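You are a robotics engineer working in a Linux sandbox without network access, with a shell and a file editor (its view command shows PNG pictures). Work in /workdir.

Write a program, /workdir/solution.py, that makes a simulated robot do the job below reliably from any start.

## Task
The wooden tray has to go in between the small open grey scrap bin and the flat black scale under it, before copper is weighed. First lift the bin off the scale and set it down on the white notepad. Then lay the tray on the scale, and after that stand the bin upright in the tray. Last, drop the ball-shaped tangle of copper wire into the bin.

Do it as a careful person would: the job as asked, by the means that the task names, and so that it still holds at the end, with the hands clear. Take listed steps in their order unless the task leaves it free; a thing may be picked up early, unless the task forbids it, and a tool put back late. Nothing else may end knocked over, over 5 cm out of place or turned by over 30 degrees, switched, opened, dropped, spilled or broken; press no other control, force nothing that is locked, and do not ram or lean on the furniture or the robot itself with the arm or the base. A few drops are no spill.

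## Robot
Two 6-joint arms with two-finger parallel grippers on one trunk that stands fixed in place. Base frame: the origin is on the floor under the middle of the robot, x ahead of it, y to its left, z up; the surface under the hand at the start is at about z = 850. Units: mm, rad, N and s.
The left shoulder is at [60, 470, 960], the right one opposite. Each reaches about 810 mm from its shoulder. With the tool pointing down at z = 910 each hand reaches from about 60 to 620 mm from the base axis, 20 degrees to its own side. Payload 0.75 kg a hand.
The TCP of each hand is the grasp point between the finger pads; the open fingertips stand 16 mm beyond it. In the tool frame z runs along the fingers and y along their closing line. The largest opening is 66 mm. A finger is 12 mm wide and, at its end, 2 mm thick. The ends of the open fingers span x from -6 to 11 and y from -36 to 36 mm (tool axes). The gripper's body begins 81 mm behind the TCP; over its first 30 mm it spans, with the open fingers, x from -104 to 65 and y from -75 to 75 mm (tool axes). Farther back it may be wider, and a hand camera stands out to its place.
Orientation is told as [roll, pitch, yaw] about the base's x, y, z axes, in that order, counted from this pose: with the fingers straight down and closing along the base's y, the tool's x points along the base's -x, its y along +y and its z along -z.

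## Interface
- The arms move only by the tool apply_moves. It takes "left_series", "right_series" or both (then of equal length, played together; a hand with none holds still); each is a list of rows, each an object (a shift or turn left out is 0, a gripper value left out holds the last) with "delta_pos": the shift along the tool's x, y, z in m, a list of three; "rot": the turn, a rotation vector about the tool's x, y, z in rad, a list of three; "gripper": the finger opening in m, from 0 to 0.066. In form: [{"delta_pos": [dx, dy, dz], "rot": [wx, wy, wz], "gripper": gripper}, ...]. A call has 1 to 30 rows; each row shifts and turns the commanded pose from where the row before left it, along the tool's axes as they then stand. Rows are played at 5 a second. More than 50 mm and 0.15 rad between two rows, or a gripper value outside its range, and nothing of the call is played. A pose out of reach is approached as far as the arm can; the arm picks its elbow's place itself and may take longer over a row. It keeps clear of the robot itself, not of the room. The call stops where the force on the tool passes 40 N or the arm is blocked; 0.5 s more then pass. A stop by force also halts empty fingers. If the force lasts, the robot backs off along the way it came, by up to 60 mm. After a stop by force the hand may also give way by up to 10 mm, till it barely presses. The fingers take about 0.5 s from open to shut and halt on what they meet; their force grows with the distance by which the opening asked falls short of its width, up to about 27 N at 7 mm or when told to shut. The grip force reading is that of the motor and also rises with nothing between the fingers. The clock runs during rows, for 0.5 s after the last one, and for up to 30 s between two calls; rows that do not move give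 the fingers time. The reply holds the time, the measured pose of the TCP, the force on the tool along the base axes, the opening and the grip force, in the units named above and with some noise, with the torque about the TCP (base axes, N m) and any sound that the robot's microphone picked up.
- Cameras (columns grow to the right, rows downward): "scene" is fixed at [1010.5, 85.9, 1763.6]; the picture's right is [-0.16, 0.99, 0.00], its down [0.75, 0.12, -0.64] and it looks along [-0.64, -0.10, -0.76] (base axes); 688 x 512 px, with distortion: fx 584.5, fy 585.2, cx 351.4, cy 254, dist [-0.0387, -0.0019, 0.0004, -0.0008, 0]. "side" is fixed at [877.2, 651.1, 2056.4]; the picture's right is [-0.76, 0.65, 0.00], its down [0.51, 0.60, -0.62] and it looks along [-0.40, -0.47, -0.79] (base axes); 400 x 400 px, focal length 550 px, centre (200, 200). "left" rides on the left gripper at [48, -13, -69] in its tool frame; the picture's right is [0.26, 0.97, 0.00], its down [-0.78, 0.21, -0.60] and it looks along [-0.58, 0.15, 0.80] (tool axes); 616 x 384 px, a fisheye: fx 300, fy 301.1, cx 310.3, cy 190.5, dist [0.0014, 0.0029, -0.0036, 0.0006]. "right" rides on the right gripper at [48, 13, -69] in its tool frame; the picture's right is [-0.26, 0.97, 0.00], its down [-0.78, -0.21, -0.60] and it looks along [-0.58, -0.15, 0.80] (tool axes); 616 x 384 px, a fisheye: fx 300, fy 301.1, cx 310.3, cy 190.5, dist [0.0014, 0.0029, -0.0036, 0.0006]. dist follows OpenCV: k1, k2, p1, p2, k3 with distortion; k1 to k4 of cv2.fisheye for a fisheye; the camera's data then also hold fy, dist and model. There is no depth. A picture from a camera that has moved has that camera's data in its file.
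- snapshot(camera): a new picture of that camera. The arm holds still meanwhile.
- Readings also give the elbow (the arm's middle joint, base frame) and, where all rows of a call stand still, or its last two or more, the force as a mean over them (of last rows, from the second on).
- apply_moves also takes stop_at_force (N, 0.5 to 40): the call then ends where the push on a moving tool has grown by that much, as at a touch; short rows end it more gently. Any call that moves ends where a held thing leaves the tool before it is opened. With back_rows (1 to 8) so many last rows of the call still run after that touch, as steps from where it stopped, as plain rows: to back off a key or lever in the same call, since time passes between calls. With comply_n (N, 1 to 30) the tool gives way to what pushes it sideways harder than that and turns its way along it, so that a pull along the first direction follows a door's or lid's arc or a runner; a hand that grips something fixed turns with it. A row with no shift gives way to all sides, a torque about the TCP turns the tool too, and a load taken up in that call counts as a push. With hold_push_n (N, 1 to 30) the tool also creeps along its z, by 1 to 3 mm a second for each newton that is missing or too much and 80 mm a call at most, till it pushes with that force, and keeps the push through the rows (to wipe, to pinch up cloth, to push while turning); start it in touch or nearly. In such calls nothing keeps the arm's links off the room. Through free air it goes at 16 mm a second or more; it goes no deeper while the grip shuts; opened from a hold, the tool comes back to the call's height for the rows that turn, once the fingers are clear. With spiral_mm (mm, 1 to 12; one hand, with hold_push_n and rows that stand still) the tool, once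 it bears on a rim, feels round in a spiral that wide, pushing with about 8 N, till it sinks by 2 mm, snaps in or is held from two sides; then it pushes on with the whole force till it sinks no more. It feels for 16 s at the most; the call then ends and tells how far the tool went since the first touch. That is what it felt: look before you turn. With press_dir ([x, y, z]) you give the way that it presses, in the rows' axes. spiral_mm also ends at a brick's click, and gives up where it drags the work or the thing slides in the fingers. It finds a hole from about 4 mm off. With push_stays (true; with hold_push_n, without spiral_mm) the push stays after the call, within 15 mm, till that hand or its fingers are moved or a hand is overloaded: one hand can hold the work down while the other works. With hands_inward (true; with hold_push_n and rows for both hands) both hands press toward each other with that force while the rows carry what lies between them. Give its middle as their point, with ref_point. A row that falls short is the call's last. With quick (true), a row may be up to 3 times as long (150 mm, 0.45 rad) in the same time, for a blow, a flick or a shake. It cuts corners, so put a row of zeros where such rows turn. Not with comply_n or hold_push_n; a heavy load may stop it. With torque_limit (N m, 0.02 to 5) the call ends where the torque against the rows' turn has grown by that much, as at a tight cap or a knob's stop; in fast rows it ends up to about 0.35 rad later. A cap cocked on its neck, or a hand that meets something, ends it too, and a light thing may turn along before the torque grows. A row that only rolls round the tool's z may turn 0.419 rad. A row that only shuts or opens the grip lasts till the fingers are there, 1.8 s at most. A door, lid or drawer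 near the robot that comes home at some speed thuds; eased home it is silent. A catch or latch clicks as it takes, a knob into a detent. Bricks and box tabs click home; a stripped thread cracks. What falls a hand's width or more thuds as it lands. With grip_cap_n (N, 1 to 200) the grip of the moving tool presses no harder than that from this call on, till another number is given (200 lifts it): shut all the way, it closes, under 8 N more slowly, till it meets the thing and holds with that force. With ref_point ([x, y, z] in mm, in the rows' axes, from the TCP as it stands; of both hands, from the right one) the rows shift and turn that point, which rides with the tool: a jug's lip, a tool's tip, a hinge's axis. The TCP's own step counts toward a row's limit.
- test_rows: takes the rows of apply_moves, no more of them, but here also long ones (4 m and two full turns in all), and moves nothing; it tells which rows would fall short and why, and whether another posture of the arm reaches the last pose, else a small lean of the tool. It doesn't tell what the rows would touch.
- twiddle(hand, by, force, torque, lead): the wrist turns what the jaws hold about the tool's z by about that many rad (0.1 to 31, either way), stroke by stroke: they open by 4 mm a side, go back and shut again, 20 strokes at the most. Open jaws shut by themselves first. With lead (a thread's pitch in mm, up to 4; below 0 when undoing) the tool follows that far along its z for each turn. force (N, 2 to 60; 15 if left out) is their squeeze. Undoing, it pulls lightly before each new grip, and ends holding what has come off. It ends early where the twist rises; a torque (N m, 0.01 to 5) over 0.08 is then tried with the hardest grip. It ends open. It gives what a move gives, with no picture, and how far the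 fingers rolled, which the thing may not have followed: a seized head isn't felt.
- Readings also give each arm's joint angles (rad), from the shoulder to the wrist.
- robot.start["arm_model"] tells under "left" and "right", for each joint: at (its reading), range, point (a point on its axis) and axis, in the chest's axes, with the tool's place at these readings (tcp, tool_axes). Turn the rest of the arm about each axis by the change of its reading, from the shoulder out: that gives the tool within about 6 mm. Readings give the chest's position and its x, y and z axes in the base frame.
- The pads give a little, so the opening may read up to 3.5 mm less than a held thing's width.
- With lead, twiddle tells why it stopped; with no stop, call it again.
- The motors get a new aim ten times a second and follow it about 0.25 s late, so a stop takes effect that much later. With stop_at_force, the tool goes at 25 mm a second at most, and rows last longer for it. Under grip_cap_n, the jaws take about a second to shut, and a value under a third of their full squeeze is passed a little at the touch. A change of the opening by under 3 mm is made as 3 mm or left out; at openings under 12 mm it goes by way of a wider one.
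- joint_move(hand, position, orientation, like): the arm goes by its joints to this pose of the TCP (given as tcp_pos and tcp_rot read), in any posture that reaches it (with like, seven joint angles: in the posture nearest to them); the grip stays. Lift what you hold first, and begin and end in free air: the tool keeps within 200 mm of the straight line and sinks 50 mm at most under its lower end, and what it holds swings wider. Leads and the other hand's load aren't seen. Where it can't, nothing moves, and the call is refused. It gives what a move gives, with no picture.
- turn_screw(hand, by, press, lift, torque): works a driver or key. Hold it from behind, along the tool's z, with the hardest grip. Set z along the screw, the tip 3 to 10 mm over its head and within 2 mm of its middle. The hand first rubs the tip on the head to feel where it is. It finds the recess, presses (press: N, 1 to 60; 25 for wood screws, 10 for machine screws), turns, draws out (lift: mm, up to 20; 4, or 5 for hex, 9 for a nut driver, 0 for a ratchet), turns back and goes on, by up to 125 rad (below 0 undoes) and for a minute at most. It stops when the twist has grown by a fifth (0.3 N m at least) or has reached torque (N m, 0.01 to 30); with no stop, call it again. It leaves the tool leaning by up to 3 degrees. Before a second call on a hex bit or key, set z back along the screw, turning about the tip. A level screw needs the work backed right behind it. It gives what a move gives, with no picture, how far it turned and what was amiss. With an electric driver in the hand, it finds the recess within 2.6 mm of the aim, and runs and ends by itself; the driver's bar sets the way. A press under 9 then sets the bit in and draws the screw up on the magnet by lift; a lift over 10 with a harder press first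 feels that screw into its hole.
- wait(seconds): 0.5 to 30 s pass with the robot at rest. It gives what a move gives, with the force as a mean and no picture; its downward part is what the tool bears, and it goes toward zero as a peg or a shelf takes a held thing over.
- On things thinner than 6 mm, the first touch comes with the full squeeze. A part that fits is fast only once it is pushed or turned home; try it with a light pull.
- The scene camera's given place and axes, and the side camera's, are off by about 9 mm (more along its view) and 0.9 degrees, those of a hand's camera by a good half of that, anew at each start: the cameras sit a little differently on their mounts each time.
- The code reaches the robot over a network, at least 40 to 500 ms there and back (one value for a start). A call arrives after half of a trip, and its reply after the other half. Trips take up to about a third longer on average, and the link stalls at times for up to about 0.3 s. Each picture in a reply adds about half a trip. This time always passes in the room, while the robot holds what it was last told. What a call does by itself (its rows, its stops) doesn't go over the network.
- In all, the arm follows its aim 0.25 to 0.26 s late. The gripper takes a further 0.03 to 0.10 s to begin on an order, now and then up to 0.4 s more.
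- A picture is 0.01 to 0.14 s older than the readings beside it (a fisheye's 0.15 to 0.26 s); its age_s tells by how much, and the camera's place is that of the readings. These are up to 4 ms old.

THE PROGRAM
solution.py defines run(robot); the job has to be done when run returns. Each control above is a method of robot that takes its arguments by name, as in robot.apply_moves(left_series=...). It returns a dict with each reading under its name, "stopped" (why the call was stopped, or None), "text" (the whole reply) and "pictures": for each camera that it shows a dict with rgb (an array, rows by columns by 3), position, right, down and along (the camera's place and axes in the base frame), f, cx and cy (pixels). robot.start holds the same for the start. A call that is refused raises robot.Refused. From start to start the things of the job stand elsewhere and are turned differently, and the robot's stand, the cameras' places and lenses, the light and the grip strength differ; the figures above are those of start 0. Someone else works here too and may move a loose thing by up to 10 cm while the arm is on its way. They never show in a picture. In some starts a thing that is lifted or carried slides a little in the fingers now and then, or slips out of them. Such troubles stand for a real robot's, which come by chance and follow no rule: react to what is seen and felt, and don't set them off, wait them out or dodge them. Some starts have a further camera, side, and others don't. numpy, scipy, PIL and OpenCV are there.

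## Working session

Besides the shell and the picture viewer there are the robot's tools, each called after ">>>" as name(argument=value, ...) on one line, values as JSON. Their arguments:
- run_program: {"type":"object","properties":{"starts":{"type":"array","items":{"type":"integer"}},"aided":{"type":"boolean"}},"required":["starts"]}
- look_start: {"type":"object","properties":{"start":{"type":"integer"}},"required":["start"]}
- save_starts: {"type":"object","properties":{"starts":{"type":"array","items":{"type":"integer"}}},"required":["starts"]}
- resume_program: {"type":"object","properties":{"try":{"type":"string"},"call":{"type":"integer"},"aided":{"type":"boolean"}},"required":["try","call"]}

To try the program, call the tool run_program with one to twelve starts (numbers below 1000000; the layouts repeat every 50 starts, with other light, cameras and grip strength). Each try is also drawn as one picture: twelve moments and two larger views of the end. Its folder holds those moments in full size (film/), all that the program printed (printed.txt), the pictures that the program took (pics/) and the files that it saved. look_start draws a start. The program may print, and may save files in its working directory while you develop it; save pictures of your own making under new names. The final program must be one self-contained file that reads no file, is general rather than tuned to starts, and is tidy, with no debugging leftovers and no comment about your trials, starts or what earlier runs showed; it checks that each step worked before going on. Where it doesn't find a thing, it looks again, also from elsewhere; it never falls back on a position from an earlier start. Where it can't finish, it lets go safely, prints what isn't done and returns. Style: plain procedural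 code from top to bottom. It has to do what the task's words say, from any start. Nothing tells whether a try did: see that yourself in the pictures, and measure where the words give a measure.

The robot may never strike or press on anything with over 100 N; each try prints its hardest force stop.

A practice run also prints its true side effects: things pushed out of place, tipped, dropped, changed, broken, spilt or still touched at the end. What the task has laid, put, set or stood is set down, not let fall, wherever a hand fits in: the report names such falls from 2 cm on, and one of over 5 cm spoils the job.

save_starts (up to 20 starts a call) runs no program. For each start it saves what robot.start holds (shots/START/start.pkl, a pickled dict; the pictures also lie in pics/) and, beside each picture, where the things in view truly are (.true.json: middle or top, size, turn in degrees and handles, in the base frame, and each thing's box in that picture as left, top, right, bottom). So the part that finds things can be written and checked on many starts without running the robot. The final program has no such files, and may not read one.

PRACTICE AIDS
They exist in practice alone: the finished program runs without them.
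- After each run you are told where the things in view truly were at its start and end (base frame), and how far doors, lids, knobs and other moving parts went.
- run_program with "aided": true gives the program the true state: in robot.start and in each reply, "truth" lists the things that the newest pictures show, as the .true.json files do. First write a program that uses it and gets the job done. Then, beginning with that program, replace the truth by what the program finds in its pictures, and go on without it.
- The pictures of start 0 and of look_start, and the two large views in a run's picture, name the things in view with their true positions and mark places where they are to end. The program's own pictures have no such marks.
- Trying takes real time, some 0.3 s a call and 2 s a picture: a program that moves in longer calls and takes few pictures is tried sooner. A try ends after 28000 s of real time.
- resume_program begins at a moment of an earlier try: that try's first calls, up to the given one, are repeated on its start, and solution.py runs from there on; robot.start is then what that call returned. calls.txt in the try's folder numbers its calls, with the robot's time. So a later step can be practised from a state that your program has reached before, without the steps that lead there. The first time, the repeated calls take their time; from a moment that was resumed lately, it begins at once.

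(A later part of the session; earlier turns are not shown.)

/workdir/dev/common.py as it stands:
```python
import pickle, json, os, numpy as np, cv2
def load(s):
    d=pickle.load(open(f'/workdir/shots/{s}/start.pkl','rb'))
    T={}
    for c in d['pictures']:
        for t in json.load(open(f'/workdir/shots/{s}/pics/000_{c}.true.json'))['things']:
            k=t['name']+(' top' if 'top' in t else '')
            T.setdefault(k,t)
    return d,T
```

```bash
cd /workdir; cat >> dev/common.py <<'E'
from scipy.spatial.transform import Rotation as Rot
R0=np.diag([-1.,1,-1])
def rz(a): 
    c,s=np.cos(a),np.sin(a); return np.array([[c,-s,0],[s,c,0],[0,0,1.]])
def T_(R,p):
    T=np.eye(4); T[:3,:3]=R; T[:3,3]=p; return T
def campose(p):
    R=np.column_stack([p['right'],p['down'],p['along']]); U,_,V=np.linalg.svd(R)
    return T_(U@V,p['position'])
def tcp(r,h): return T_(Rot.from_euler('xyz',r[h+'_tcp_rot']).as_matrix()@R0,r[h+'_tcp_pos'])
def ap(T,P): return np.asarray(P,float)@T[:3,:3].T+T[:3,3]
def proj(p,Q):
    x,y,z=Q[...,0],Q[...,1],Q[...,2]; k=p.get('dist',np.zeros(5))
    if p.get('model')=='fisheye':
        r=np.hypot(x,y)+1e-9; t=np.arctan2(r,z); t2=t*t
        s=t*(1+t2*(k[0]+t2*(k[1]+t2*(k[2]+t2*k[3]))))/r; u,v=x*s,y*s
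    else:
        x,y=x/z,y/z; r2=x*x+y*y; s=1+r2*(k[0]+r2*(k[1]+r2*k[4]))
        u=x*s+2*k[2]*x*y+k[3]*(r2+2*x*x); v=y*s+k[2]*(r2+2*y*y)+2*k[3]*x*y
    return np.stack([p['f']*u+p['cx'],p.get('fy',p['f'])*v+p['cy']],-1)
def rect(p,C,z,x0,x1,y0,y1,res=1.):
    X,Y=np.meshgrid(np.arange(x0,x1,res),np.arange(y0,y1,res),indexing='ij')
    uv=proj(p,ap(np.linalg.inv(C),np.stack([X,Y,X*0+z],-1))).astype(np.float32)
    return cv2.remap(p['rgb'],uv[...,0],uv[...,1],cv2.INTER_CUBIC)
E
python3 - <<'E'
import sys; sys.path.insert(0,'/workdir/dev')
from common import *
ims=[]
for s in [0,1,9,22,21,36]:
    d,T=load(s); p=d['pictures']['scene']; c=T['tangled copper wad']['centre']
    uv=proj(p,ap(np.linalg.inv(campose(p)),c)).astype(int)
    im=cv2.copyMakeBorder(p['rgb'],100,100,100,100,0)[uv[1]+50:uv[1]+150,uv[0]+50:uv[0]+150,::-1]
    ims.append(cv2.resize(im,None,fx=5,fy=5,interpolation=cv2.INTER_CUBIC))
cv2.imwrite('dev/a.jpg',np.vstack([np.hstack(ims[:3]),np.hstack(ims[3:])]),[1,92])
for s in range(6):
    d,T=load(s)
    for h in('left','right'):
        print(np.round(np.linalg.inv(tcp(d,h))@campose(d['pictures'][h]),3)[:3].ravel(), d['pictures'][h]['f'],d['pictures'][h]['cx'],d['pictures'][h]['cy'],d['pictures'][h]['dist'])
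E
```

```text
[ 2.5700e-01 -7.7600e-01 -5.7700e-01  4.7446e+01  9.6700e-01  2.0600e-01
  1.5200e-01 -1.2138e+01  1.0000e-03 -5.9600e-01  8.0300e-01 -6.9301e+01] 300.0 310.3 190.5 [ 0.0014  0.0029 -0.0036  0.0006]
[ -0.256  -0.776  -0.576  46.915   0.967  -0.205  -0.153  12.611   0.
  -0.596   0.803 -68.296] 300.0 310.3 190.5 [ 0.0014  0.0029 -0.0036  0.0006]
[ 2.5700e-01 -7.7600e-01 -5.7600e-01  4.7948e+01  9.6700e-01  2.0500e-01
  1.5400e-01 -1.2405e+01 -1.0000e-03 -5.9600e-01  8.0300e-01 -6.9589e+01] 300.0 310.3 190.5 [ 0.0014  0.0029 -0.0036  0.0006]
[ -0.256  -0.776  -0.577  47.748   0.967  -0.206  -0.152  13.315  -0.
  -0.597   0.802 -68.004] 300.0 310.3 190.5 [ 0.0014  0.0029 -0.0036  0.0006]
[ 2.5600e-01 -7.7600e-01 -5.7700e-01  4.7585e+01  9.6700e-01  2.0500e-01
  1.5300e-01 -1.3146e+01 -1.0000e-03 -5.9700e-01  8.0200e-01 -6.9276e+01] 300.0 310.3 190.5 [ 0.0014  0.0029 -0.0036  0.0006]
[ -0.257  -0.775  -0.577  48.141   0.966  -0.206  -0.153  12.125  -0.
  -0.597   0.802 -68.289] 300.0 310.3 190.5 [ 0.0014  0.0029 -0.0036  0.0006]
[ 2.5600e-01 -7.7500e-01 -5.7800e-01  4.7585e+01  9.6700e-01  2.0600e-01
  1.5200e-01 -1.2146e+01  1.0000e-03 -5.9700e-01  8.0200e-01 -6.9268e+01] 300.0 310.3 190.5 [ 0.0014  0.0029 -0.0036  0.0006]
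[-2.5600e-01 -7.7500e-01 -5.7700e-01  4.7215e+01  9.6700e-01 -2.0500e-01
 -1.5300e-01  1.2858e+01  1.0000e-03 -5.9700e-01  8.0200e-01 -6.8091e+01] 300.0 310.3 190.5 [ 0.0014  0.0029 -0.0036  0.0006]
[ 2.5600e-01 -7.7600e-01 -5.7700e-01  4.8350e+01  9.6700e-01  2.0600e-01
  1.5200e-01 -1.2873e+01  1.0000e-03 -5.9700e-01  8.0200e-01 -6.9326e+01] 300.0 310.3 190.5 [ 0.0014  0.0029 -0.0036  0.0006]
[-2.5600e-01 -7.7500e-01 -5.7800e-01  4.8379e+01  9.6700e-01 -2.0500e-01
 -1.5300e-01  1.2937e+01  1.0000e-03 -5.9800e-01  8.0200e-01 -6.8237e+01] 300.0 310.3 190.5 [ 0.0014  0.0029 -0.0036  0.0006]
[ 2.5600e-01 -7.7600e-01 -5.7600e-01  4.8220e+01  9.6700e-01  2.0500e-01
  1.5400e-01 -1.2412e+01 -1.0000e-03 -5.9700e-01  8.0200e-01 -6.9148e+01] 300.0 310.3 190.5 [ 0.0014  0.0029 -0.0036  0.0006]
[ -0.257  -0.775  -0.577  47.619   0.967  -0.206  -0.153  12.596   0.
  -0.597   0.802 -68.643] 300.0 310.3 190.5 [ 0.0014  0.0029 -0.0036  0.0006]
```

View /workdir/dev/a.jpg

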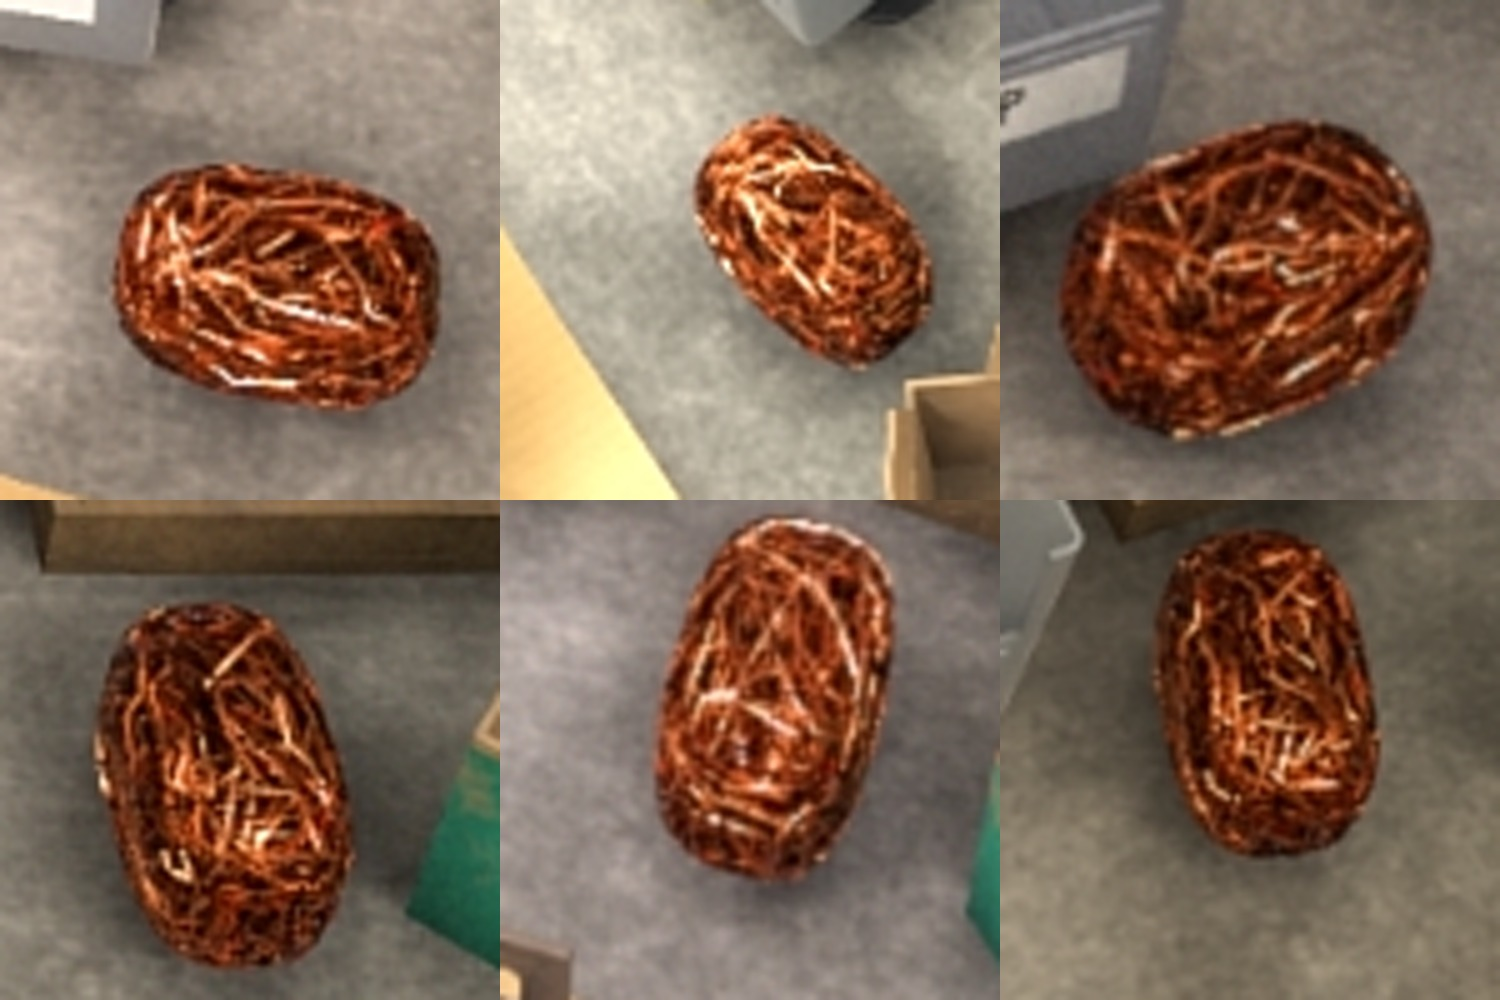

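```bash
cd /workdir; python3 - <<'E'
import cv2,numpy as np
ims=[cv2.imread(f'runs/003_start0/pics/{n}_right.png') for n in('033','036','038','040')]
ims=[cv2.resize((255*(i/255.)**0.6).astype(np.uint8),None,fx=1.5,fy=1.5,interpolation=cv2.INTER_CUBIC) for i in ims]
cv2.imwrite('dev/a.jpg',np.vstack([np.hstack(ims[:2]),np.hstack(ims[2:])]),[1,92])
E
```

```text
(no output)
```

View /workdir/dev/a.jpg

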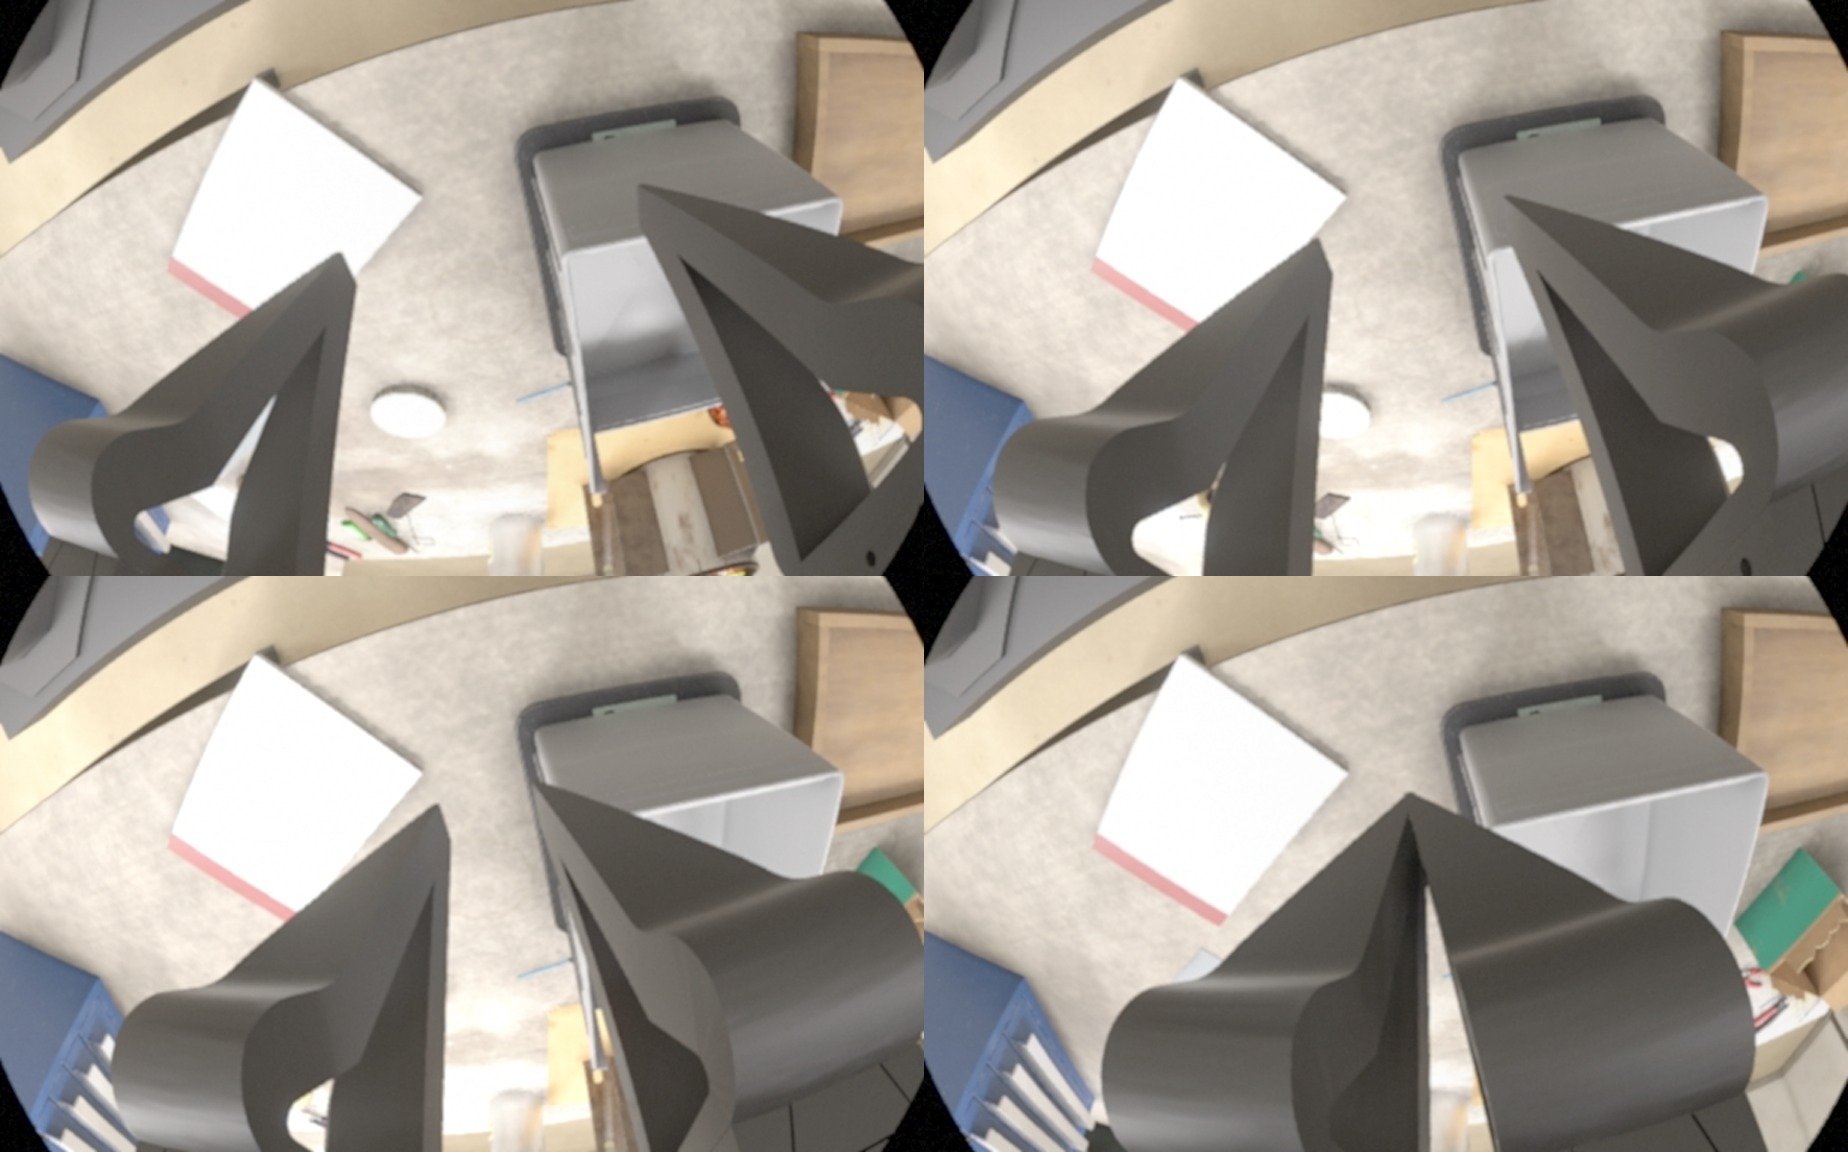

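```bash
cd /workdir; cat > dev/mot.py <<'E'
import numpy as np, pickle
from scipy.spatial.transform import Rotation as Rot
from common import *
UP=np.array([0,0,1.])
SH={'left':np.array([60,470,960.]),'right':np.array([60,-470,960.])}
S={'log':[]}
def unit(v): return np.asarray(v,float)/np.linalg.norm(v)
def rv(R): return Rot.from_matrix(R).as_rotvec()
def ex(w): return Rot.from_rotvec(w).as_matrix()
def tool(p,yaw=0.,lean=0.,side=0.):
    return T_(rz(yaw)@ex([side,0,0])@ex([0,-lean,0])@R0,p)
def arm(h,T):
    w=T[:3,3]-200*T[:3,2]-SH[h]; d=np.linalg.norm(w)
    if d>605: return d,9.
    el=np.arctan2(w[2],np.hypot(w[0],w[1]))-np.arccos((300**2+d*d-306**2)/(2*300*d))
    f=np.append(unit(w[:2])*np.cos(el),np.sin(el))
    return d,np.arccos(f@T[:3,2])
def init(robot):
    S['robot']=robot; S['r']=robot.start; S['cmd']={h:tcp(robot.start,h) for h in SH}
def truth(name,top=False):
    for t in S['r']['truth']:
        if t['name']==name and ('top' in t)==top: return t
def show(tag,h,goal=None):
    r=S['r']; M=tcp(r,h); C=S['cmd'][h]
    s=f"{tag} t={r['t']} {r[h+'_tcp_pos']} m-cmd {np.round(M[:3,3]-C[:3,3],1)} {np.round(np.degrees(rv(M[:3,:3]@C[:3,:3].T)),1)}"
    if goal is not None: s+=f" err {np.round(M[:3,3]-goal[:3,3],1)} {np.round(np.degrees(rv(M[:3,:3]@goal[:3,:3].T)),1)}"
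    extra=[l for l in r['text'].split('\n') if not l.startswith(('left','right','t:','chest'))]
    print(s,'F',r[h+'_force'],'g',r[h+'_grip_width'],r[h+'_finger_force'],r['stopped'] or '',extra or '')
def go(h,T,step=20.,grip=None,**kw):
    C=S['cmd'][h]; w=rv(C[:3,:3].T@T[:3,:3]); d=T[:3,3]-C[:3,3]
    n=int(max(1,np.ceil(np.linalg.norm(d)/step),np.ceil(np.linalg.norm(w)/(step*0.004))))
    rows=[dict(delta_pos=list(map(float,(C[:3,:3]@ex(w*i/n)).T@d/n/1000)),rot=list(map(float,w/n))) for i in range(n)]
    if grip is not None: rows[0]['gripper']=grip/1000
    for i in range(0,n,30):
        S['r']=S['robot'].apply_moves(**{h+'_series':rows[i:i+30]},**kw)
        if S['r']['stopped']: S['cmd'][h]=tcp(S['r'],h); return False
    S['cmd'][h]=T.copy(); return True
def servo(h,T,n=4,tag='servo',step=20.):
    for i in range(n):
        M=tcp(S['r'],h); C=S['cmd'][h]
        go(h,T_(T[:3,:3]@M[:3,:3].T@C[:3,:3],C[:3,3]+T[:3,3]-M[:3,3]),step); show(tag,h,T)
        if np.linalg.norm(tcp(S['r'],h)[:3,3]-T[:3,3])<1: break
def grip(h,w,**kw):
    S['r']=S['robot'].apply_moves(**{h+'_series':[dict(gripper=w/1000),{},{},{}]},**kw); show('grip',h)
def snap(tag,*cams):
    pics={}; tr={}
    for c in cams:
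        r=S['robot'].snapshot(camera=c); pics.update(r['pictures'])
        for t in r.get('truth',[]): tr[t['name']+(' top' if 'top' in t else '')]=t
    S['truth']=tr
    S['log'].append(dict(tag=tag,r={k:v for k,v in S['r'].items() if k!='pictures'},pics=pics,truth=tr,cmd=dict(S['cmd'])))
    pickle.dump(S['log'],open('log.pkl','wb'))
    print('  snap',tag,[(k[:8],t['centre'],t['yaw'],t['tilt']) for k,t in tr.items() if k in('parts bin','wooden tray','tangled copper wad')])
def sh(T,d): return T_(T[:3,:3],T[:3,3]+d)
def lean_for(h,ps,yaw,dmax=590):
    for l in np.radians(np.arange(0,75,2.5)):
        if all(arm(h,tool(p,yaw,l))[0]<dmax and arm(h,tool(p,yaw,l))[1]<2.1 for p in ps): return l
    return l
E
cat > solution.py <<'E'
import sys; sys.path.insert(0,'/workdir/dev')
from mot import *
def run(robot):
    init(robot); snap('start','scene')
    TT=S['truth']
    b=np.array(TT['parts bin']['centre']); n=np.array(TT['notepad']['centre']); t=np.array(TT['wooden tray']['centre']); ty=np.radians(TT['wooden tray']['yaw'])
    h='right'
    g=np.array([b[0]-5,b[1]-72,994-20])
    l=lean_for(h,[g+[0,0,70]],0); print('lean',np.degrees(l))
    G=tool(g,0,l)
    go(h,sh(tool(tcp(S['r'],h)[:3,3],0,l),[0,0,-60]))
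    go(h,sh(G,[0,0,70])); show('pre',h); servo(h,sh(G,[0,0,70])); snap('prebin','right','scene')
    for w in (45,25,0,66): grip(h,w); snap('open','right')
    servo(h,G,3); snap('atbin','right','scene')
    grip(h,0); snap('gripped','right','scene')
    go(h,sh(S['cmd'][h],[0,0,45]),10); show('lift',h); snap('lifted','right','scene','side','left')
    P=sh(G,[n[0]-b[0],n[1]-b[1],35]); servo(h,P,3); snap('overpad','right','scene','side')
    for i in range(12):
        go(h,sh(S['cmd'][h],[0,0,-5])); show('down',h); snap('down','scene') if i%3==2 else 0
    grip(h,40); go(h,sh(S['cmd'][h],[0,0,90])); show('up',h); snap('binset','right','scene')
    h='left'
    ty=(ty+np.pi/2+0.4)%np.pi-np.pi/2-0.4
    g=t+rz(ty)@[0,94,0]; g[2]=858+3+16
    pan=np.array([b[0]-2,b[1]+94,g[2]+18])
    l=lean_for(h,[pan+[0,0,40]],0); print('lean',np.degrees(l),ty)
    G=tool(g,ty,l)
    go(h,sh(G,[0,0,150])); show('pre',h);snap('pretray0','left','scene')
    for w in (45,25,0,66): grip(h,w); snap('open','left')
    servo(h,sh(G,[0,0,50])); snap('pretray','left','scene')
    servo(h,G,4); snap('attray','left','scene')
    grip(h,0); snap('gripped','left','scene')
    for i in range(4):
        go(h,sh(S['cmd'][h],[0,0,20]),10); show('lift',h); snap('lifted','left','scene')
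    servo(h,tool(pan+[0,0,50],0,l),2,step=10); snap('overscale','left','scene','side')
    for i in range(14):
        go(h,sh(S['cmd'][h],[0,0,-5])); show('down',h); snap('down','scene') if i%3==1 else 0
    grip(h,40); go(h,sh(S['cmd'][h],[0,0,90])); show('up',h); snap('trayset','left','scene')
E
```

```text
(no output)
```

>>> run_program(starts=[0], aided=true)

```text
start 0: the program ran to its end; ended at 91 s after 118 calls; force stops 0; side effects: none; picture: runs/004_start0/film.png
truly, at the start (base frame, mm): parts bin middle [460.0, -10.0, 931.0], turned 90.0 degrees; notepad middle [363.0, -294.0, 854.0], turned -146.0 degrees; wooden tray middle [391.0, 268.0, 865.0], turned -91.0 degrees; kitchen scale pan top [458.0, -10.0, 868.0], turned -90.0 degrees; wooden tray top [391.0, 268.0, 858.0], turned -91.0 degrees; tangled copper wad middle [648.0, 110.0, 886.0], turned -1.0 degrees; parts bin top [460.0, -10.0, 873.0], turned 90.0 degrees; kitchen scale middle [440.0, -10.0, 859.0], turned -90.0 degrees
truly, at the end (base frame, mm): parts bin middle [369.0, -291.0, 920.0], turned 90.0 degrees; notepad middle [363.0, -294.0, 854.0], turned -146.0 degrees; wooden tray middle [364.0, 199.0, 865.0], turned -73.0 degrees; kitchen scale pan top [463.0, -21.0, 868.0], turned -81.0 degrees; wooden tray top [364.0, 199.0, 858.0], turned -73.0 degrees; tangled copper wad middle [648.0, 110.0, 886.0], turned -1.0 degrees; parts bin top [369.0, -291.0, 862.0], turned 90.0 degrees; kitchen scale middle [445.0, -24.0, 859.0], turned -81.0 degrees; kitchen scale tare button middle [368.0, -92.0, 869.0], slid to -0.0 (shut 0.0, open 2.0); spliced lead middle [600.0, -70.0, 853.0], turned 102.0 degrees; copper wire hank middle [618.0, 292.0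, 858.0], turned 42.0 degrees; varnish tin lid middle [600.0, -260.0, 857.0], turned 90.0 degrees; green scrap carton middle [671.0, 356.0, 915.0], turned 51.0 degrees; copper wire hank middle [669.0, 335.0, 858.0], turned 51.0 degrees; steel rule middle [624.0, -514.0, 851.0], turned 122.0 degrees; wooden dowel middle [676.0, -490.0, 863.0], turned 120.0 degrees
truly, parts that move: kitchen scale tare button slides from 0 (shut) to 2 (open) mm: -0 at the start, -0 to -0 on the way, -0 at the end; small red pliers handle turns from 0 (shut) to 32 (open) degrees: 0 at the start, 0 to 0 on the way, 0 at the end
 [5.5, -4.9, 6.3] g 0.0 20.0  
down t=77.6 [459.4, 85.4, 942.9] m-cmd [1.4 1.4 7.9] [-0.  -0.6 -0.2] F [6.0, -4.6, 6.3] g 0.0 20.5  
  snap down [('parts bi', [369.0, -291.0, 920.0], 90.0, 0), ('wooden t', [368.0, 189.0, 865.0], -74.0, 0), ('tangled ', [648.0, 110.0, 886.0], -1.0, 0)]
down t=78.6 [459.5, 85.1, 937.6] m-cmd [1.5 1.1 7.6] [-0.  -0.6 -0.2] F [5.2, -4.1, 7.0] g 0.0 19.9  
down t=79.4 [459.3, 85.2, 932.8] m-cmd [1.3 1.2 7.8] [-0.  -0.5 -0.2] F [5.7, -4.8, 6.2] g 0.0 20.8  
down t=80.2 [459.5, 84.9, 927.9] m-cmd [1.5 0.9 7.9] [-0.  -0.5 -0.2] F [5.8, -3.9, 6.0] g 0.0 20.0  
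  snap down [('parts bi', [369.0, -291.0, 920.0], 90.0, 0), ('wooden t', [368.0, 189.0, 865.0], -74.0, 0), ('tangled ', [648.0, 110.0, 886.0], -1.0, 0)]
down t=81.1 [459.7, 84.7, 924.2] m-cmd [1.7 0.7 9.2] [-0.1 -0.7 -0.2] F [4.9, -4.2, 6.0] g 0.0 20.5  
down t=81.9 [459.9, 84.5, 919.4] m-cmd [1.9 0.5 9.4] [-0.1 -0.7 -0.2] F [5.9, -2.7, 6.2] g 0.0 20.2  
down t=82.7 [459.8, 84.6, 914.7] m-cmd [1.8 0.6 9.7] [-0.1 -0.6 -0.2] F [4.3, -3.9, 5.9] g 0.0 20.5  
  snap down [('parts bi', [369.0, -291.0, 920.0], 90.0, 0), ('wooden t', [368.0, 189.0, 865.0], -74.0, 0), ('tangled ', [648.0, 110.0, 886.0], -1.0, 0)]
down t=83.6 [460.0, 84.5, 909.1] m-cmd [2.  0.5 9.1] [-0.1 -0.6 -0.2] F [4.8, -3.8, 5.8] g 0.0 19.5  
down t=84.4 [460.3, 84.3, 904.0] m-cmd [2.3 0.3 9. ] [-0.1 -0.6 -0.2] F [4.3, -3.1, 6.3] g 0.0 19.9  
down t=85.2 [460.0, 84.0, 899.0] m-cmd [2. 0. 9.] [-0.1 -0.6 -0.2] F [4.1, -3.8, 5.5] g 0.0 19.6  
  snap down [('parts bi', [369.0, -291.0, 920.0], 90.0, 0), ('wooden t', [368.0, 189.0, 865.0], -74.0, 0), ('tangled ', [648.0, 110.0, 886.0], -1.0, 0)]
down t=86.1 [460.4, 84.0, 893.9] m-cmd [2.4 0.  8.9] [-0.1 -0.6 -0.2] F [4.9, -2.8, 5.9] g 0.0 20.6  
down t=86.9 [460.5, 84.0, 893.0] m-cmd [ 2.5  0.  13. ] [-0.2 -0.8 -0.2] F [13.5, -13.8, 15.3] g 0.0 19.7  
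down t=87.7 [460.5, 84.1, 893.0] m-cmd [ 2.5  0.1 18. ] [-0.5 -1.1 -0.2] F [12.1, -11.2, 18.2] g 0.0 20.2  
  snap down [('parts bi', [369.0, -291.0, 920.0], 90.0, 0), ('wooden t', [368.0, 189.0, 865.0], -74.0, 0), ('tangled ', [648.0, 110.0, 886.0], -1.0, 0)]
grip t=89.5 [458.8, 78.0, 894.2] m-cmd [ 0.8 -6.  19.2] [-1.4 -1.5 -0.6] F [8.4, -11.0, 17.3] g 39.6 0.0  
up t=91.0 [456.5, 83.6, 969.2] m-cmd [-1.5 -0.4  4.2] [-0.1 -0.4 -0.4] F [-21.7, 20.2, -7.3] g 40.0 0.1  
  snap trayset [('parts bi', [369.0, -291.0, 920.0], 90.0, 0), ('wooden t', [364.0, 199.0, 865.0], -73.0, 0), ('tangled ', [648.0, 110.0, 886.0], -1.0, 0)]
```

```bash
cd /workdir; sed -e "s/, ('tangled.*//" runs/004_start0/printed.txt | head -112 | cut -c1-210
```

```text
  snap start [('parts bi', [460.0, -10.0, 931.0], 90.0, 0), ('wooden t', [391.0, 268.0, 865.0], -91.0, 0)
lean 14.999999999999998
pre t=4.3 [453.2, -83.2, 1047.3] m-cmd [-1.8 -1.2  3.3] [ 0.1 -0.  -0.1] F [-17.4, -19.1, -11.4] g 66.0 0.0  
servo t=5.1 [454.7, -81.5, 1044.5] m-cmd [-2.1 -0.7  3.8] [ 0.2  0.1 -0.2] err [-0.3  0.5  0.5] [ 0.1  0.1 -0.1] F [-15.5, -17.3, -8.9] g 66.0 0.1  
  snap prebin [('parts bi', [460.0, -10.0, 931.0], 90.0, 0), ('wooden t', [391.0, 268.0, 865.0], -91.0, 0)
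grip t=7.0 [454.9, -81.4, 1044.5] m-cmd [-1.9 -0.6  3.8] [ 0.2  0.1 -0.2] F [-12.5, -14.7, -5.7] g 45.0 0.1  
  snap open [('parts bi', [460.0, -10.0, 931.0], 90.0, 0), ('wooden t', [391.0, 268.0, 865.0], -91.0, 0)
grip t=8.7 [455.8, -80.8, 1043.9] m-cmd [-1.   0.   3.2] [ 0.1  0.2 -0.2] F [-8.2, -8.8, -2.2] g 25.0 0.0  
  snap open [('parts bi', [460.0, -10.0, 931.0], 90.0, 0), ('wooden t', [391.0, 268.0, 865.0], -91.0, 0)
grip t=10.4 [455.9, -80.8, 1043.5] m-cmd [-0.9  0.   2.8] [ 0.2  0.2 -0.2] F [3.0, 3.5, 5.4] g 0.0 21.4  
  snap open [('parts bi', [460.0, -10.0, 931.0], 90.0, 0), ('wooden t', [391.0, 268.0, 865.0], -91.0, 0)
grip t=12.8 [456.0, -80.7, 1040.7] m-cmd [-0.8  0.1  0. ] [0.1 0.3 0. ] F [9.7, 10.3, 6.3] g 65.7 0.1  
  snap open [('parts bi', [460.0, -10.0, 931.0], 90.0, 0), ('wooden t', [391.0, 268.0, 865.0], -91.0, 0)
servo t=14.3 [454.9, -81.7, 958.1] m-cmd [ -0.9   0.4 -15.9] [-1.   1.9  0.3] err [ -0.1   0.3 -15.9] [-1.1  1.6  0.3] F [18.5, 21.6, 2.2] g 65.7 0.1  
servo t=15.1 [457.0, -83.6, 973.8] m-cmd [  1.1  -1.2 -16.1] [-1.1  1.6  0. ] err [ 2.  -1.6 -0.2] [-0.1 -0.3 -0.3] F [18.8, 19.5, 3.8] g 65.7 0.0  
servo t=15.9 [455.0, -82.0, 973.9] m-cmd [  1.1  -1.2 -16.2] [-1.2  1.3 -0.2] err [ 0.   0.  -0.1] [-0.1 -0.3 -0.3] F [4.1, 3.9, -4.6] g 65.7 0.1  
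  snap atbin [('parts bi', [460.0, -10.0, 931.0], 90.0, 0), ('wooden t', [391.0, 268.0, 865.0], -91.0, 0)
grip t=18.0 [454.3, -82.2, 974.8] m-cmd [  0.4  -1.4 -15.3] [-1.2  1.3 -0.3] F [0.3, 0.4, 0.5] g 2.7 26.9  
  snap gripped [('parts bi', [461.0, -4.0, 932.0], 90.0, 1), ('wooden t', [391.0, 268.0, 865.0], -91.0, 0)
lift t=19.9 [453.6, -82.9, 1024.2] m-cmd [ -0.3  -2.1 -10.9] [-1.   1.  -0.1] F [-11.6, -13.8, -12.6] g 2.7 26.5  
  snap lifted [('parts bi', [461.0, -6.0, 981.0], 90.0, 1), ('wooden t', [391.0, 268.0, 865.0], -91.0, 0)
servo t=23.9 [358.5, -363.0, 1013.4] m-cmd [ 0.2  0.9 -6.5] [-0.1  1.4  0.3] err [0.5 3.  4.4] [0.9 0.4 0.3] F [12.1, 7.0, 1.4] g 2.7 27.0  
servo t=24.7 [357.5, -366.4, 1009.2] m-cmd [-0.3  0.5 -6.3] [0.2 1.6 0.6] err [-0.5 -0.4  0.2] [0.3 0.2 0.3] F [13.0, 5.1, 0.2] g 2.7 27.6  
  snap overpad [('parts bi', [366.0, -293.0, 959.0], 90.0, 2), ('wooden t', [391.0, 268.0, 865.0], -91.0, 0)
down t=25.9 [357.5, -366.9, 1005.6] m-cmd [-0.3  0.  -4.9] [0.2 1.4 0.5] F [10.2, 3.6, 1.1] g 2.7 26.7  
down t=26.7 [357.6, -366.6, 1002.3] m-cmd [-0.2  0.3 -3.2] [0.3 1.  0.6] F [7.8, 3.0, 1.6] g 2.7 26.9  
down t=27.5 [357.0, -367.2, 998.3] m-cmd [-0.8 -0.3 -2.2] [0.4 0.9 0.5] F [6.7, 2.6, 0.9] g 2.7 26.2  
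  snap down [('parts bi', [366.0, -293.0, 948.0], 90.0, 2), ('wooden t', [391.0, 268.0, 865.0], -91.0, 0)
down t=28.4 [357.3, -366.8, 995.1] m-cmd [-0.5  0.1 -0.4] [0.5 0.6 0.6] F [4.0, 3.0, 2.6] g 2.7 27.3  
down t=29.2 [357.1, -367.1, 991.8] m-cmd [-0.7 -0.2  1.3] [0.6 0.4 0.6] F [2.3, 1.4, 3.6] g 2.7 26.7  
down t=30.0 [357.0, -367.2, 988.2] m-cmd [-0.8 -0.3  2.7] [0.7 0.2 0.6] F [0.0, 0.0, 4.4] g 2.7 26.9  
  snap down [('parts bi', [366.0, -293.0, 939.0], 90.0, 2), ('wooden t', [391.0, 268.0, 865.0], -91.0, 0)
down t=30.9 [356.7, -367.2, 983.6] m-cmd [-1.1 -0.3  3.1] [0.7 0.  0.6] F [-0.5, 0.1, 4.1] g 2.7 27.1  
down t=31.7 [356.6, -367.4, 978.2] m-cmd [-1.2 -0.5  2.7] [0.7 0.1 0.6] F [0.0, 0.1, 4.3] g 2.7 26.7  
down t=32.5 [356.7, -367.3, 973.5] m-cmd [-1.1 -0.4  3. ] [0.7 0.1 0.6] F [0.1, 0.5, 3.3] g 2.7 26.9  
  snap down [('parts bi', [366.0, -293.0, 924.0], 90.0, 2), ('wooden t', [391.0, 268.0, 865.0], -91.0, 0)
down t=33.4 [357.4, -367.3, 969.7] m-cmd [-0.4 -0.4  4.2] [0.8 0.  0.4] F [0.3, -0.7, 6.0] g 2.7 27.1  
down t=34.2 [358.8, -367.3, 967.4] m-cmd [ 1.  -0.4  6.9] [ 0.9 -0.5  0.2] F [0.2, -1.2, 13.4] g 2.7 27.1  
down t=35.0 [360.6, -366.8, 966.9] m-cmd [ 2.8  0.1 11.4] [ 1.  -1.2  0.2] F [2.3, -0.4, 22.7] g 2.7 26.5  
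  snap down [('parts bi', [369.0, -291.0, 920.0], 90.0, 0), ('wooden t', [391.0, 268.0, 865.0], -91.0, 0)
grip t=36.7 [358.5, -367.1, 960.4] m-cmd [ 0.7 -0.2  4.9] [ 0.7 -0.2  0.1] F [0.7, -0.8, 5.9] g 39.6 0.0  
up t=38.3 [357.4, -367.5, 1037.2] m-cmd [-0.4 -0.6 -8.3] [ 0.   1.5 -0.1] F [1.9, 1.5, -7.9] g 39.6 0.1  
  snap binset [('parts bi', [369.0, -291.0, 920.0], 90.0, 0), ('wooden t', [391.0, 268.0, 865.0], -91.0, 0)
lean 0.0 -1.5882496193148397
pre t=43.1 [481.1, 266.7, 1028.0] m-cmd [-3.9  0.3  1. ] [-0.3  0.4  0.2] F [-17.2, 7.2, -6.3] g 66.0 0.0  
  snap pretray0 [('parts bi', [369.0, -291.0, 920.0], 90.0, 0), ('wooden t', [391.0, 268.0, 865.0], -91.0, 0)
grip t=45.0 [481.8, 266.4, 1028.2] m-cmd [-3.2  0.   1.2] [-0.5  0.3  0.2] F [-11.4, 4.6, -3.1] g 45.0 0.1  
  snap open [('parts bi', [369.0, -291.0, 920.0], 90.0, 0), ('wooden t', [391.0, 268.0, 865.0], -91.0, 0)
grip t=46.7 [482.6, 266.8, 1027.8] m-cmd [-2.4  0.4  0.8] [-0.4  0.3  0.2] F [-13.5, 5.5, -5.1] g 25.0 0.0  
  snap open [('parts bi', [369.0, -291.0, 920.0], 90.0, 0), ('wooden t', [391.0, 268.0, 865.0], -91.0, 0)
grip t=48.4 [483.2, 266.2, 1027.8] m-cmd [-1.8 -0.2  0.8] [-0.5  0.2  0.2] F [-2.5, 1.3, 1.3] g 0.0 21.2  
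  snap open [('parts bi', [369.0, -291.0, 920.0], 90.0, 0), ('wooden t', [391.0, 268.0, 865.0], -91.0, 0)
grip t=50.4 [484.3, 266.1, 1027.4] m-cmd [-0.7 -0.3  0.4] [-0.4  0.1  0.2] F [3.9, -1.3, 2.7] g 65.7 0.1  
  snap open [('parts bi', [369.0, -291.0, 920.0], 90.0, 0), ('wooden t', [391.0, 268.0, 865.0], -91.0, 0)
servo t=52.3 [486.4, 266.3, 932.4] m-cmd [ 0.7 -0.3  5.8] [-0.8 -0.4  0.4] err [ 1.4 -0.1  5.4] [-0.4 -0.5  0.2] F [3.0, -1.5, 6.5] g 65.7 0.1  
servo t=53.1 [484.8, 266.5, 925.8] m-cmd [ 0.5 -0.2  4.6] [-1.  -0.3  0.4] err [-0.2  0.1 -1.2] [-0.2  0.1  0. ] F [-0.5, 0.4, 2.9] g 65.7 0.1  
servo t=54.1 [484.3, 266.3, 924.7] m-cmd [-0.1 -0.2  2.3] [-0.9 -0.   0.1] err [-0.7 -0.1 -2.3] [ 0.2  0.2 -0.3] F [-7.7, 3.7, 0.1] g 65.7 0.1  
servo t=54.9 [483.4, 266.5, 924.6] m-cmd [-1.7 -0.1 -0.1] [-0.4  0.4 -0.2] err [-1.6  0.1 -2.4] [ 0.5  0.4 -0.3] F [-16.0, 8.0, -3.6] g 65.7 0.0  
  snap pretray [('parts bi', [369.0, -291.0, 920.0], 90.0, 0), ('wooden t', [391.0, 268.0, 865.0], -91.0, 0)
servo t=56.3 [490.1, 263.1, 888.1] m-cmd [ 3.4 -3.4 11. ] [-0.9 -0.9 -0. ] err [ 5.1 -3.3 11.1] [-0.5 -1.3  0.2] F [5.6, -3.1, 13.7] g 65.7 0.2  
servo t=57.1 [491.1, 263.0, 886.9] m-cmd [ 9.5 -6.7 20.9] [-1.9 -3.1 -0.3] err [ 6.1 -3.4  9.9] [-1.  -2.2 -0.3] F [13.8, -7.3, 19.4] g 65.7 0.1  
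servo t=57.9 [489.8, 264.3, 886.5] m-cmd [14.3 -8.8 30.4] [-2.5 -5.  -1. ] err [ 4.8 -2.1  9.5] [-0.6 -1.9 -0.7] F [11.8, -5.7, 24.2] g 65.7 0.1  
servo t=58.6 [488.6, 265.1, 886.5] m-cmd [ 17.9 -10.   39.9] [-2.8 -6.5 -1.9] err [ 3.6 -1.3  9.5] [-0.3 -1.5 -0.9] F [2.8, -1.5, 29.5] g 65.7 0.1  
  snap attray [('parts bi', [369.0, -291.0, 920.0], 90.0, 0), ('wooden t', [391.0, 268.0, 865.0], -91.0, 0)
grip t=60.7 [487.6, 266.3, 886.9] m-cmd [16.9 -8.8 40.3] [-2.7 -6.  -2.2] F [-2.3, 0.5, 30.9] g 9.8 27.4  
  snap gripped [('parts bi', [369.0, -291.0, 920.0], 90.0, 0), ('wooden t', [391.0, 268.0, 865.0], -90.0, 0)
lift t=62.0 [481.8, 269.0, 889.6] m-cmd [11.1 -6.1 23. ] [-1.9 -4.2 -1.9] F [-3.2, 0.3, 17.3] g 9.8 26.9  
  snap lifted [('parts bi', [369.0, -291.0, 920.0], 90.0, 0), ('wooden t', [385.0, 269.0, 867.0], -89.0, 1)
lift t=63.2 [474.5, 273.0, 894.4] m-cmd [ 3.8 -2.1  7.8] [-0.9 -1.6 -1. ] F [-8.9, 5.1, 4.1] g 10.3 26.4  
  snap lifted [('parts bi', [369.0, -291.0, 920.0], 90.0, 0), ('wooden t', [378.0, 272.0, 869.0], -88.0, 2)
lift t=64.5 [468.3, 274.7, 900.3] m-cmd [-2.4 -0.4 -6.3] [-0.2  0.6 -0.4] F [-13.7, 5.5, -7.2] g 10.8 27.4  
  snap lifted [('parts bi', [369.0, -291.0, 920.0], 90.0, 0), ('wooden t', [372.0, 273.0, 872.0], -88.0, 4)
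lift t=65.8 [466.8, 275.4, 910.1] m-cmd [ -3.9   0.3 -16.5] [ 0.3  1.8 -0.4] F [-5.3, 1.0, -10.8] g 11.2 26.9  
  snap lifted [('parts bi', [369.0, -291.0, 920.0], 90.0, 0), ('wooden t', [372.0, 273.0, 877.0], -88.0, 7)
servo t=70.5 [467.1, 198.2, 943.1] m-cmd [0. 0. 0.] [0. 0. 0.] err [  9.1 114.2  -1.9] [ -0.8   3.2 -52.5] F [5.7, -3.9, 2.2] g 0.0 19.6 stopped in row 17 (left hand): the held thing left the tool; the commande
servo t=75.6 [458.0, 86.6, 948.9] m-cmd [0.  2.6 3.9] [ 0.2 -0.4 -0.2] err [0.  2.6 3.9] [ 0.2 -0.4 -0.2] F [-19.9, 21.1, -7.5] g 0.0 20.1  
  snap overscale [('parts bi', [369.0, -291.0, 920.0], 90.0, 0), ('wooden t', [368.0, 189.0, 865.0], -74.0, 0)
down t=76.8 [459.5, 85.6, 948.0] m-cmd [1.5 1.6 8. ] [-0.  -0.6 -0.2] F [5.5, -4.9, 6.3] g 0.0 20.0  
down t=77.6 [459.4, 85.4, 942.9] m-cmd [1.4 1.4 7.9] [-0.  -0.6 -0.2] F [6.0, -4.6, 6.3] g 0.0 20.5  
  snap down [('parts bi', [369.0, -291.0, 920.0], 90.0, 0), ('wooden t', [368.0, 189.0, 865.0], -74.0, 0)
down t=78.6 [459.5, 85.1, 937.6] m-cmd [1.5 1.1 7.6] [-0.  -0.6 -0.2] F [5.2, -4.1, 7.0] g 0.0 19.9  
down t=79.4 [459.3, 85.2, 932.8] m-cmd [1.3 1.2 7.8] [-0.  -0.5 -0.2] F [5.7, -4.8, 6.2] g 0.0 20.8  
down t=80.2 [459.5, 84.9, 927.9] m-cmd [1.5 0.9 7.9] [-0.  -0.5 -0.2] F [5.8, -3.9, 6.0] g 0.0 20.0  
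  snap down [('parts bi', [369.0, -291.0, 920.0], 90.0, 0), ('wooden t', [368.0, 189.0, 865.0], -74.0, 0)
down t=81.1 [459.7, 84.7, 924.2] m-cmd [1.7 0.7 9.2] [-0.1 -0.7 -0.2] F [4.9, -4.2, 6.0] g 0.0 20.5  
down t=81.9 [459.9, 84.5, 919.4] m-cmd [1.9 0.5 9.4] [-0.1 -0.7 -0.2] F [5.9, -2.7, 6.2] g 0.0 20.2  
down t=82.7 [459.8, 84.6, 914.7] m-cmd [1.8 0.6 9.7] [-0.1 -0.6 -0.2] F [4.3, -3.9, 5.9] g 0.0 20.5  
  snap down [('parts bi', [369.0, -291.0, 920.0], 90.0, 0), ('wooden t', [368.0, 189.0, 865.0], -74.0, 0)
down t=83.6 [460.0, 84.5, 909.1] m-cmd [2.  0.5 9.1] [-0.1 -0.6 -0.2] F [4.8, -3.8, 5.8] g 0.0 19.5  
down t=84.4 [460.3, 84.3, 904.0] m-cmd [2.3 0.3 9. ] [-0.1 -0.6 -0.2] F [4.3, -3.1, 6.3] g 0.0 19.9  
down t=85.2 [460.0, 84.0, 899.0] m-cmd [2. 0. 9.] [-0.1 -0.6 -0.2] F [4.1, -3.8, 5.5] g 0.0 19.6  
  snap down [('parts bi', [369.0, -291.0, 920.0], 90.0, 0), ('wooden t', [368.0, 189.0, 865.0], -74.0, 0)
down t=86.1 [460.4, 84.0, 893.9] m-cmd [2.4 0.  8.9] [-0.1 -0.6 -0.2] F [4.9, -2.8, 5.9] g 0.0 20.6  
down t=86.9 [460.5, 84.0, 893.0] m-cmd [ 2.5  0.  13. ] [-0.2 -0.8 -0.2] F [13.5, -13.8, 15.3] g 0.0 19.7  
down t=87.7 [460.5, 84.1, 893.0] m-cmd [ 2.5  0.1 18. ] [-0.5 -1.1 -0.2] F [12.1, -11.2, 18.2] g 0.0 20.2  
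  snap down [('parts bi', [369.0, -291.0, 920.0], 90.0, 0), ('wooden t', [368.0, 189.0, 865.0], -74.0, 0)
grip t=89.5 [458.8, 78.0, 894.2] m-cmd [ 0.8 -6.  19.2] [-1.4 -1.5 -0.6] F [8.4, -11.0, 17.3] g 39.6 0.0  
up t=91.0 [456.5, 83.6, 969.2] m-cmd [-1.5 -0.4  4.2] [-0.1 -0.4 -0.4] F [-21.7, 20.2, -7.3] g 40.0 0.1  
  snap trayset [('parts bi', [369.0, -291.0, 920.0], 90.0, 0), ('wooden t', [364.0, 199.0, 865.0], -73.0, 0)
```

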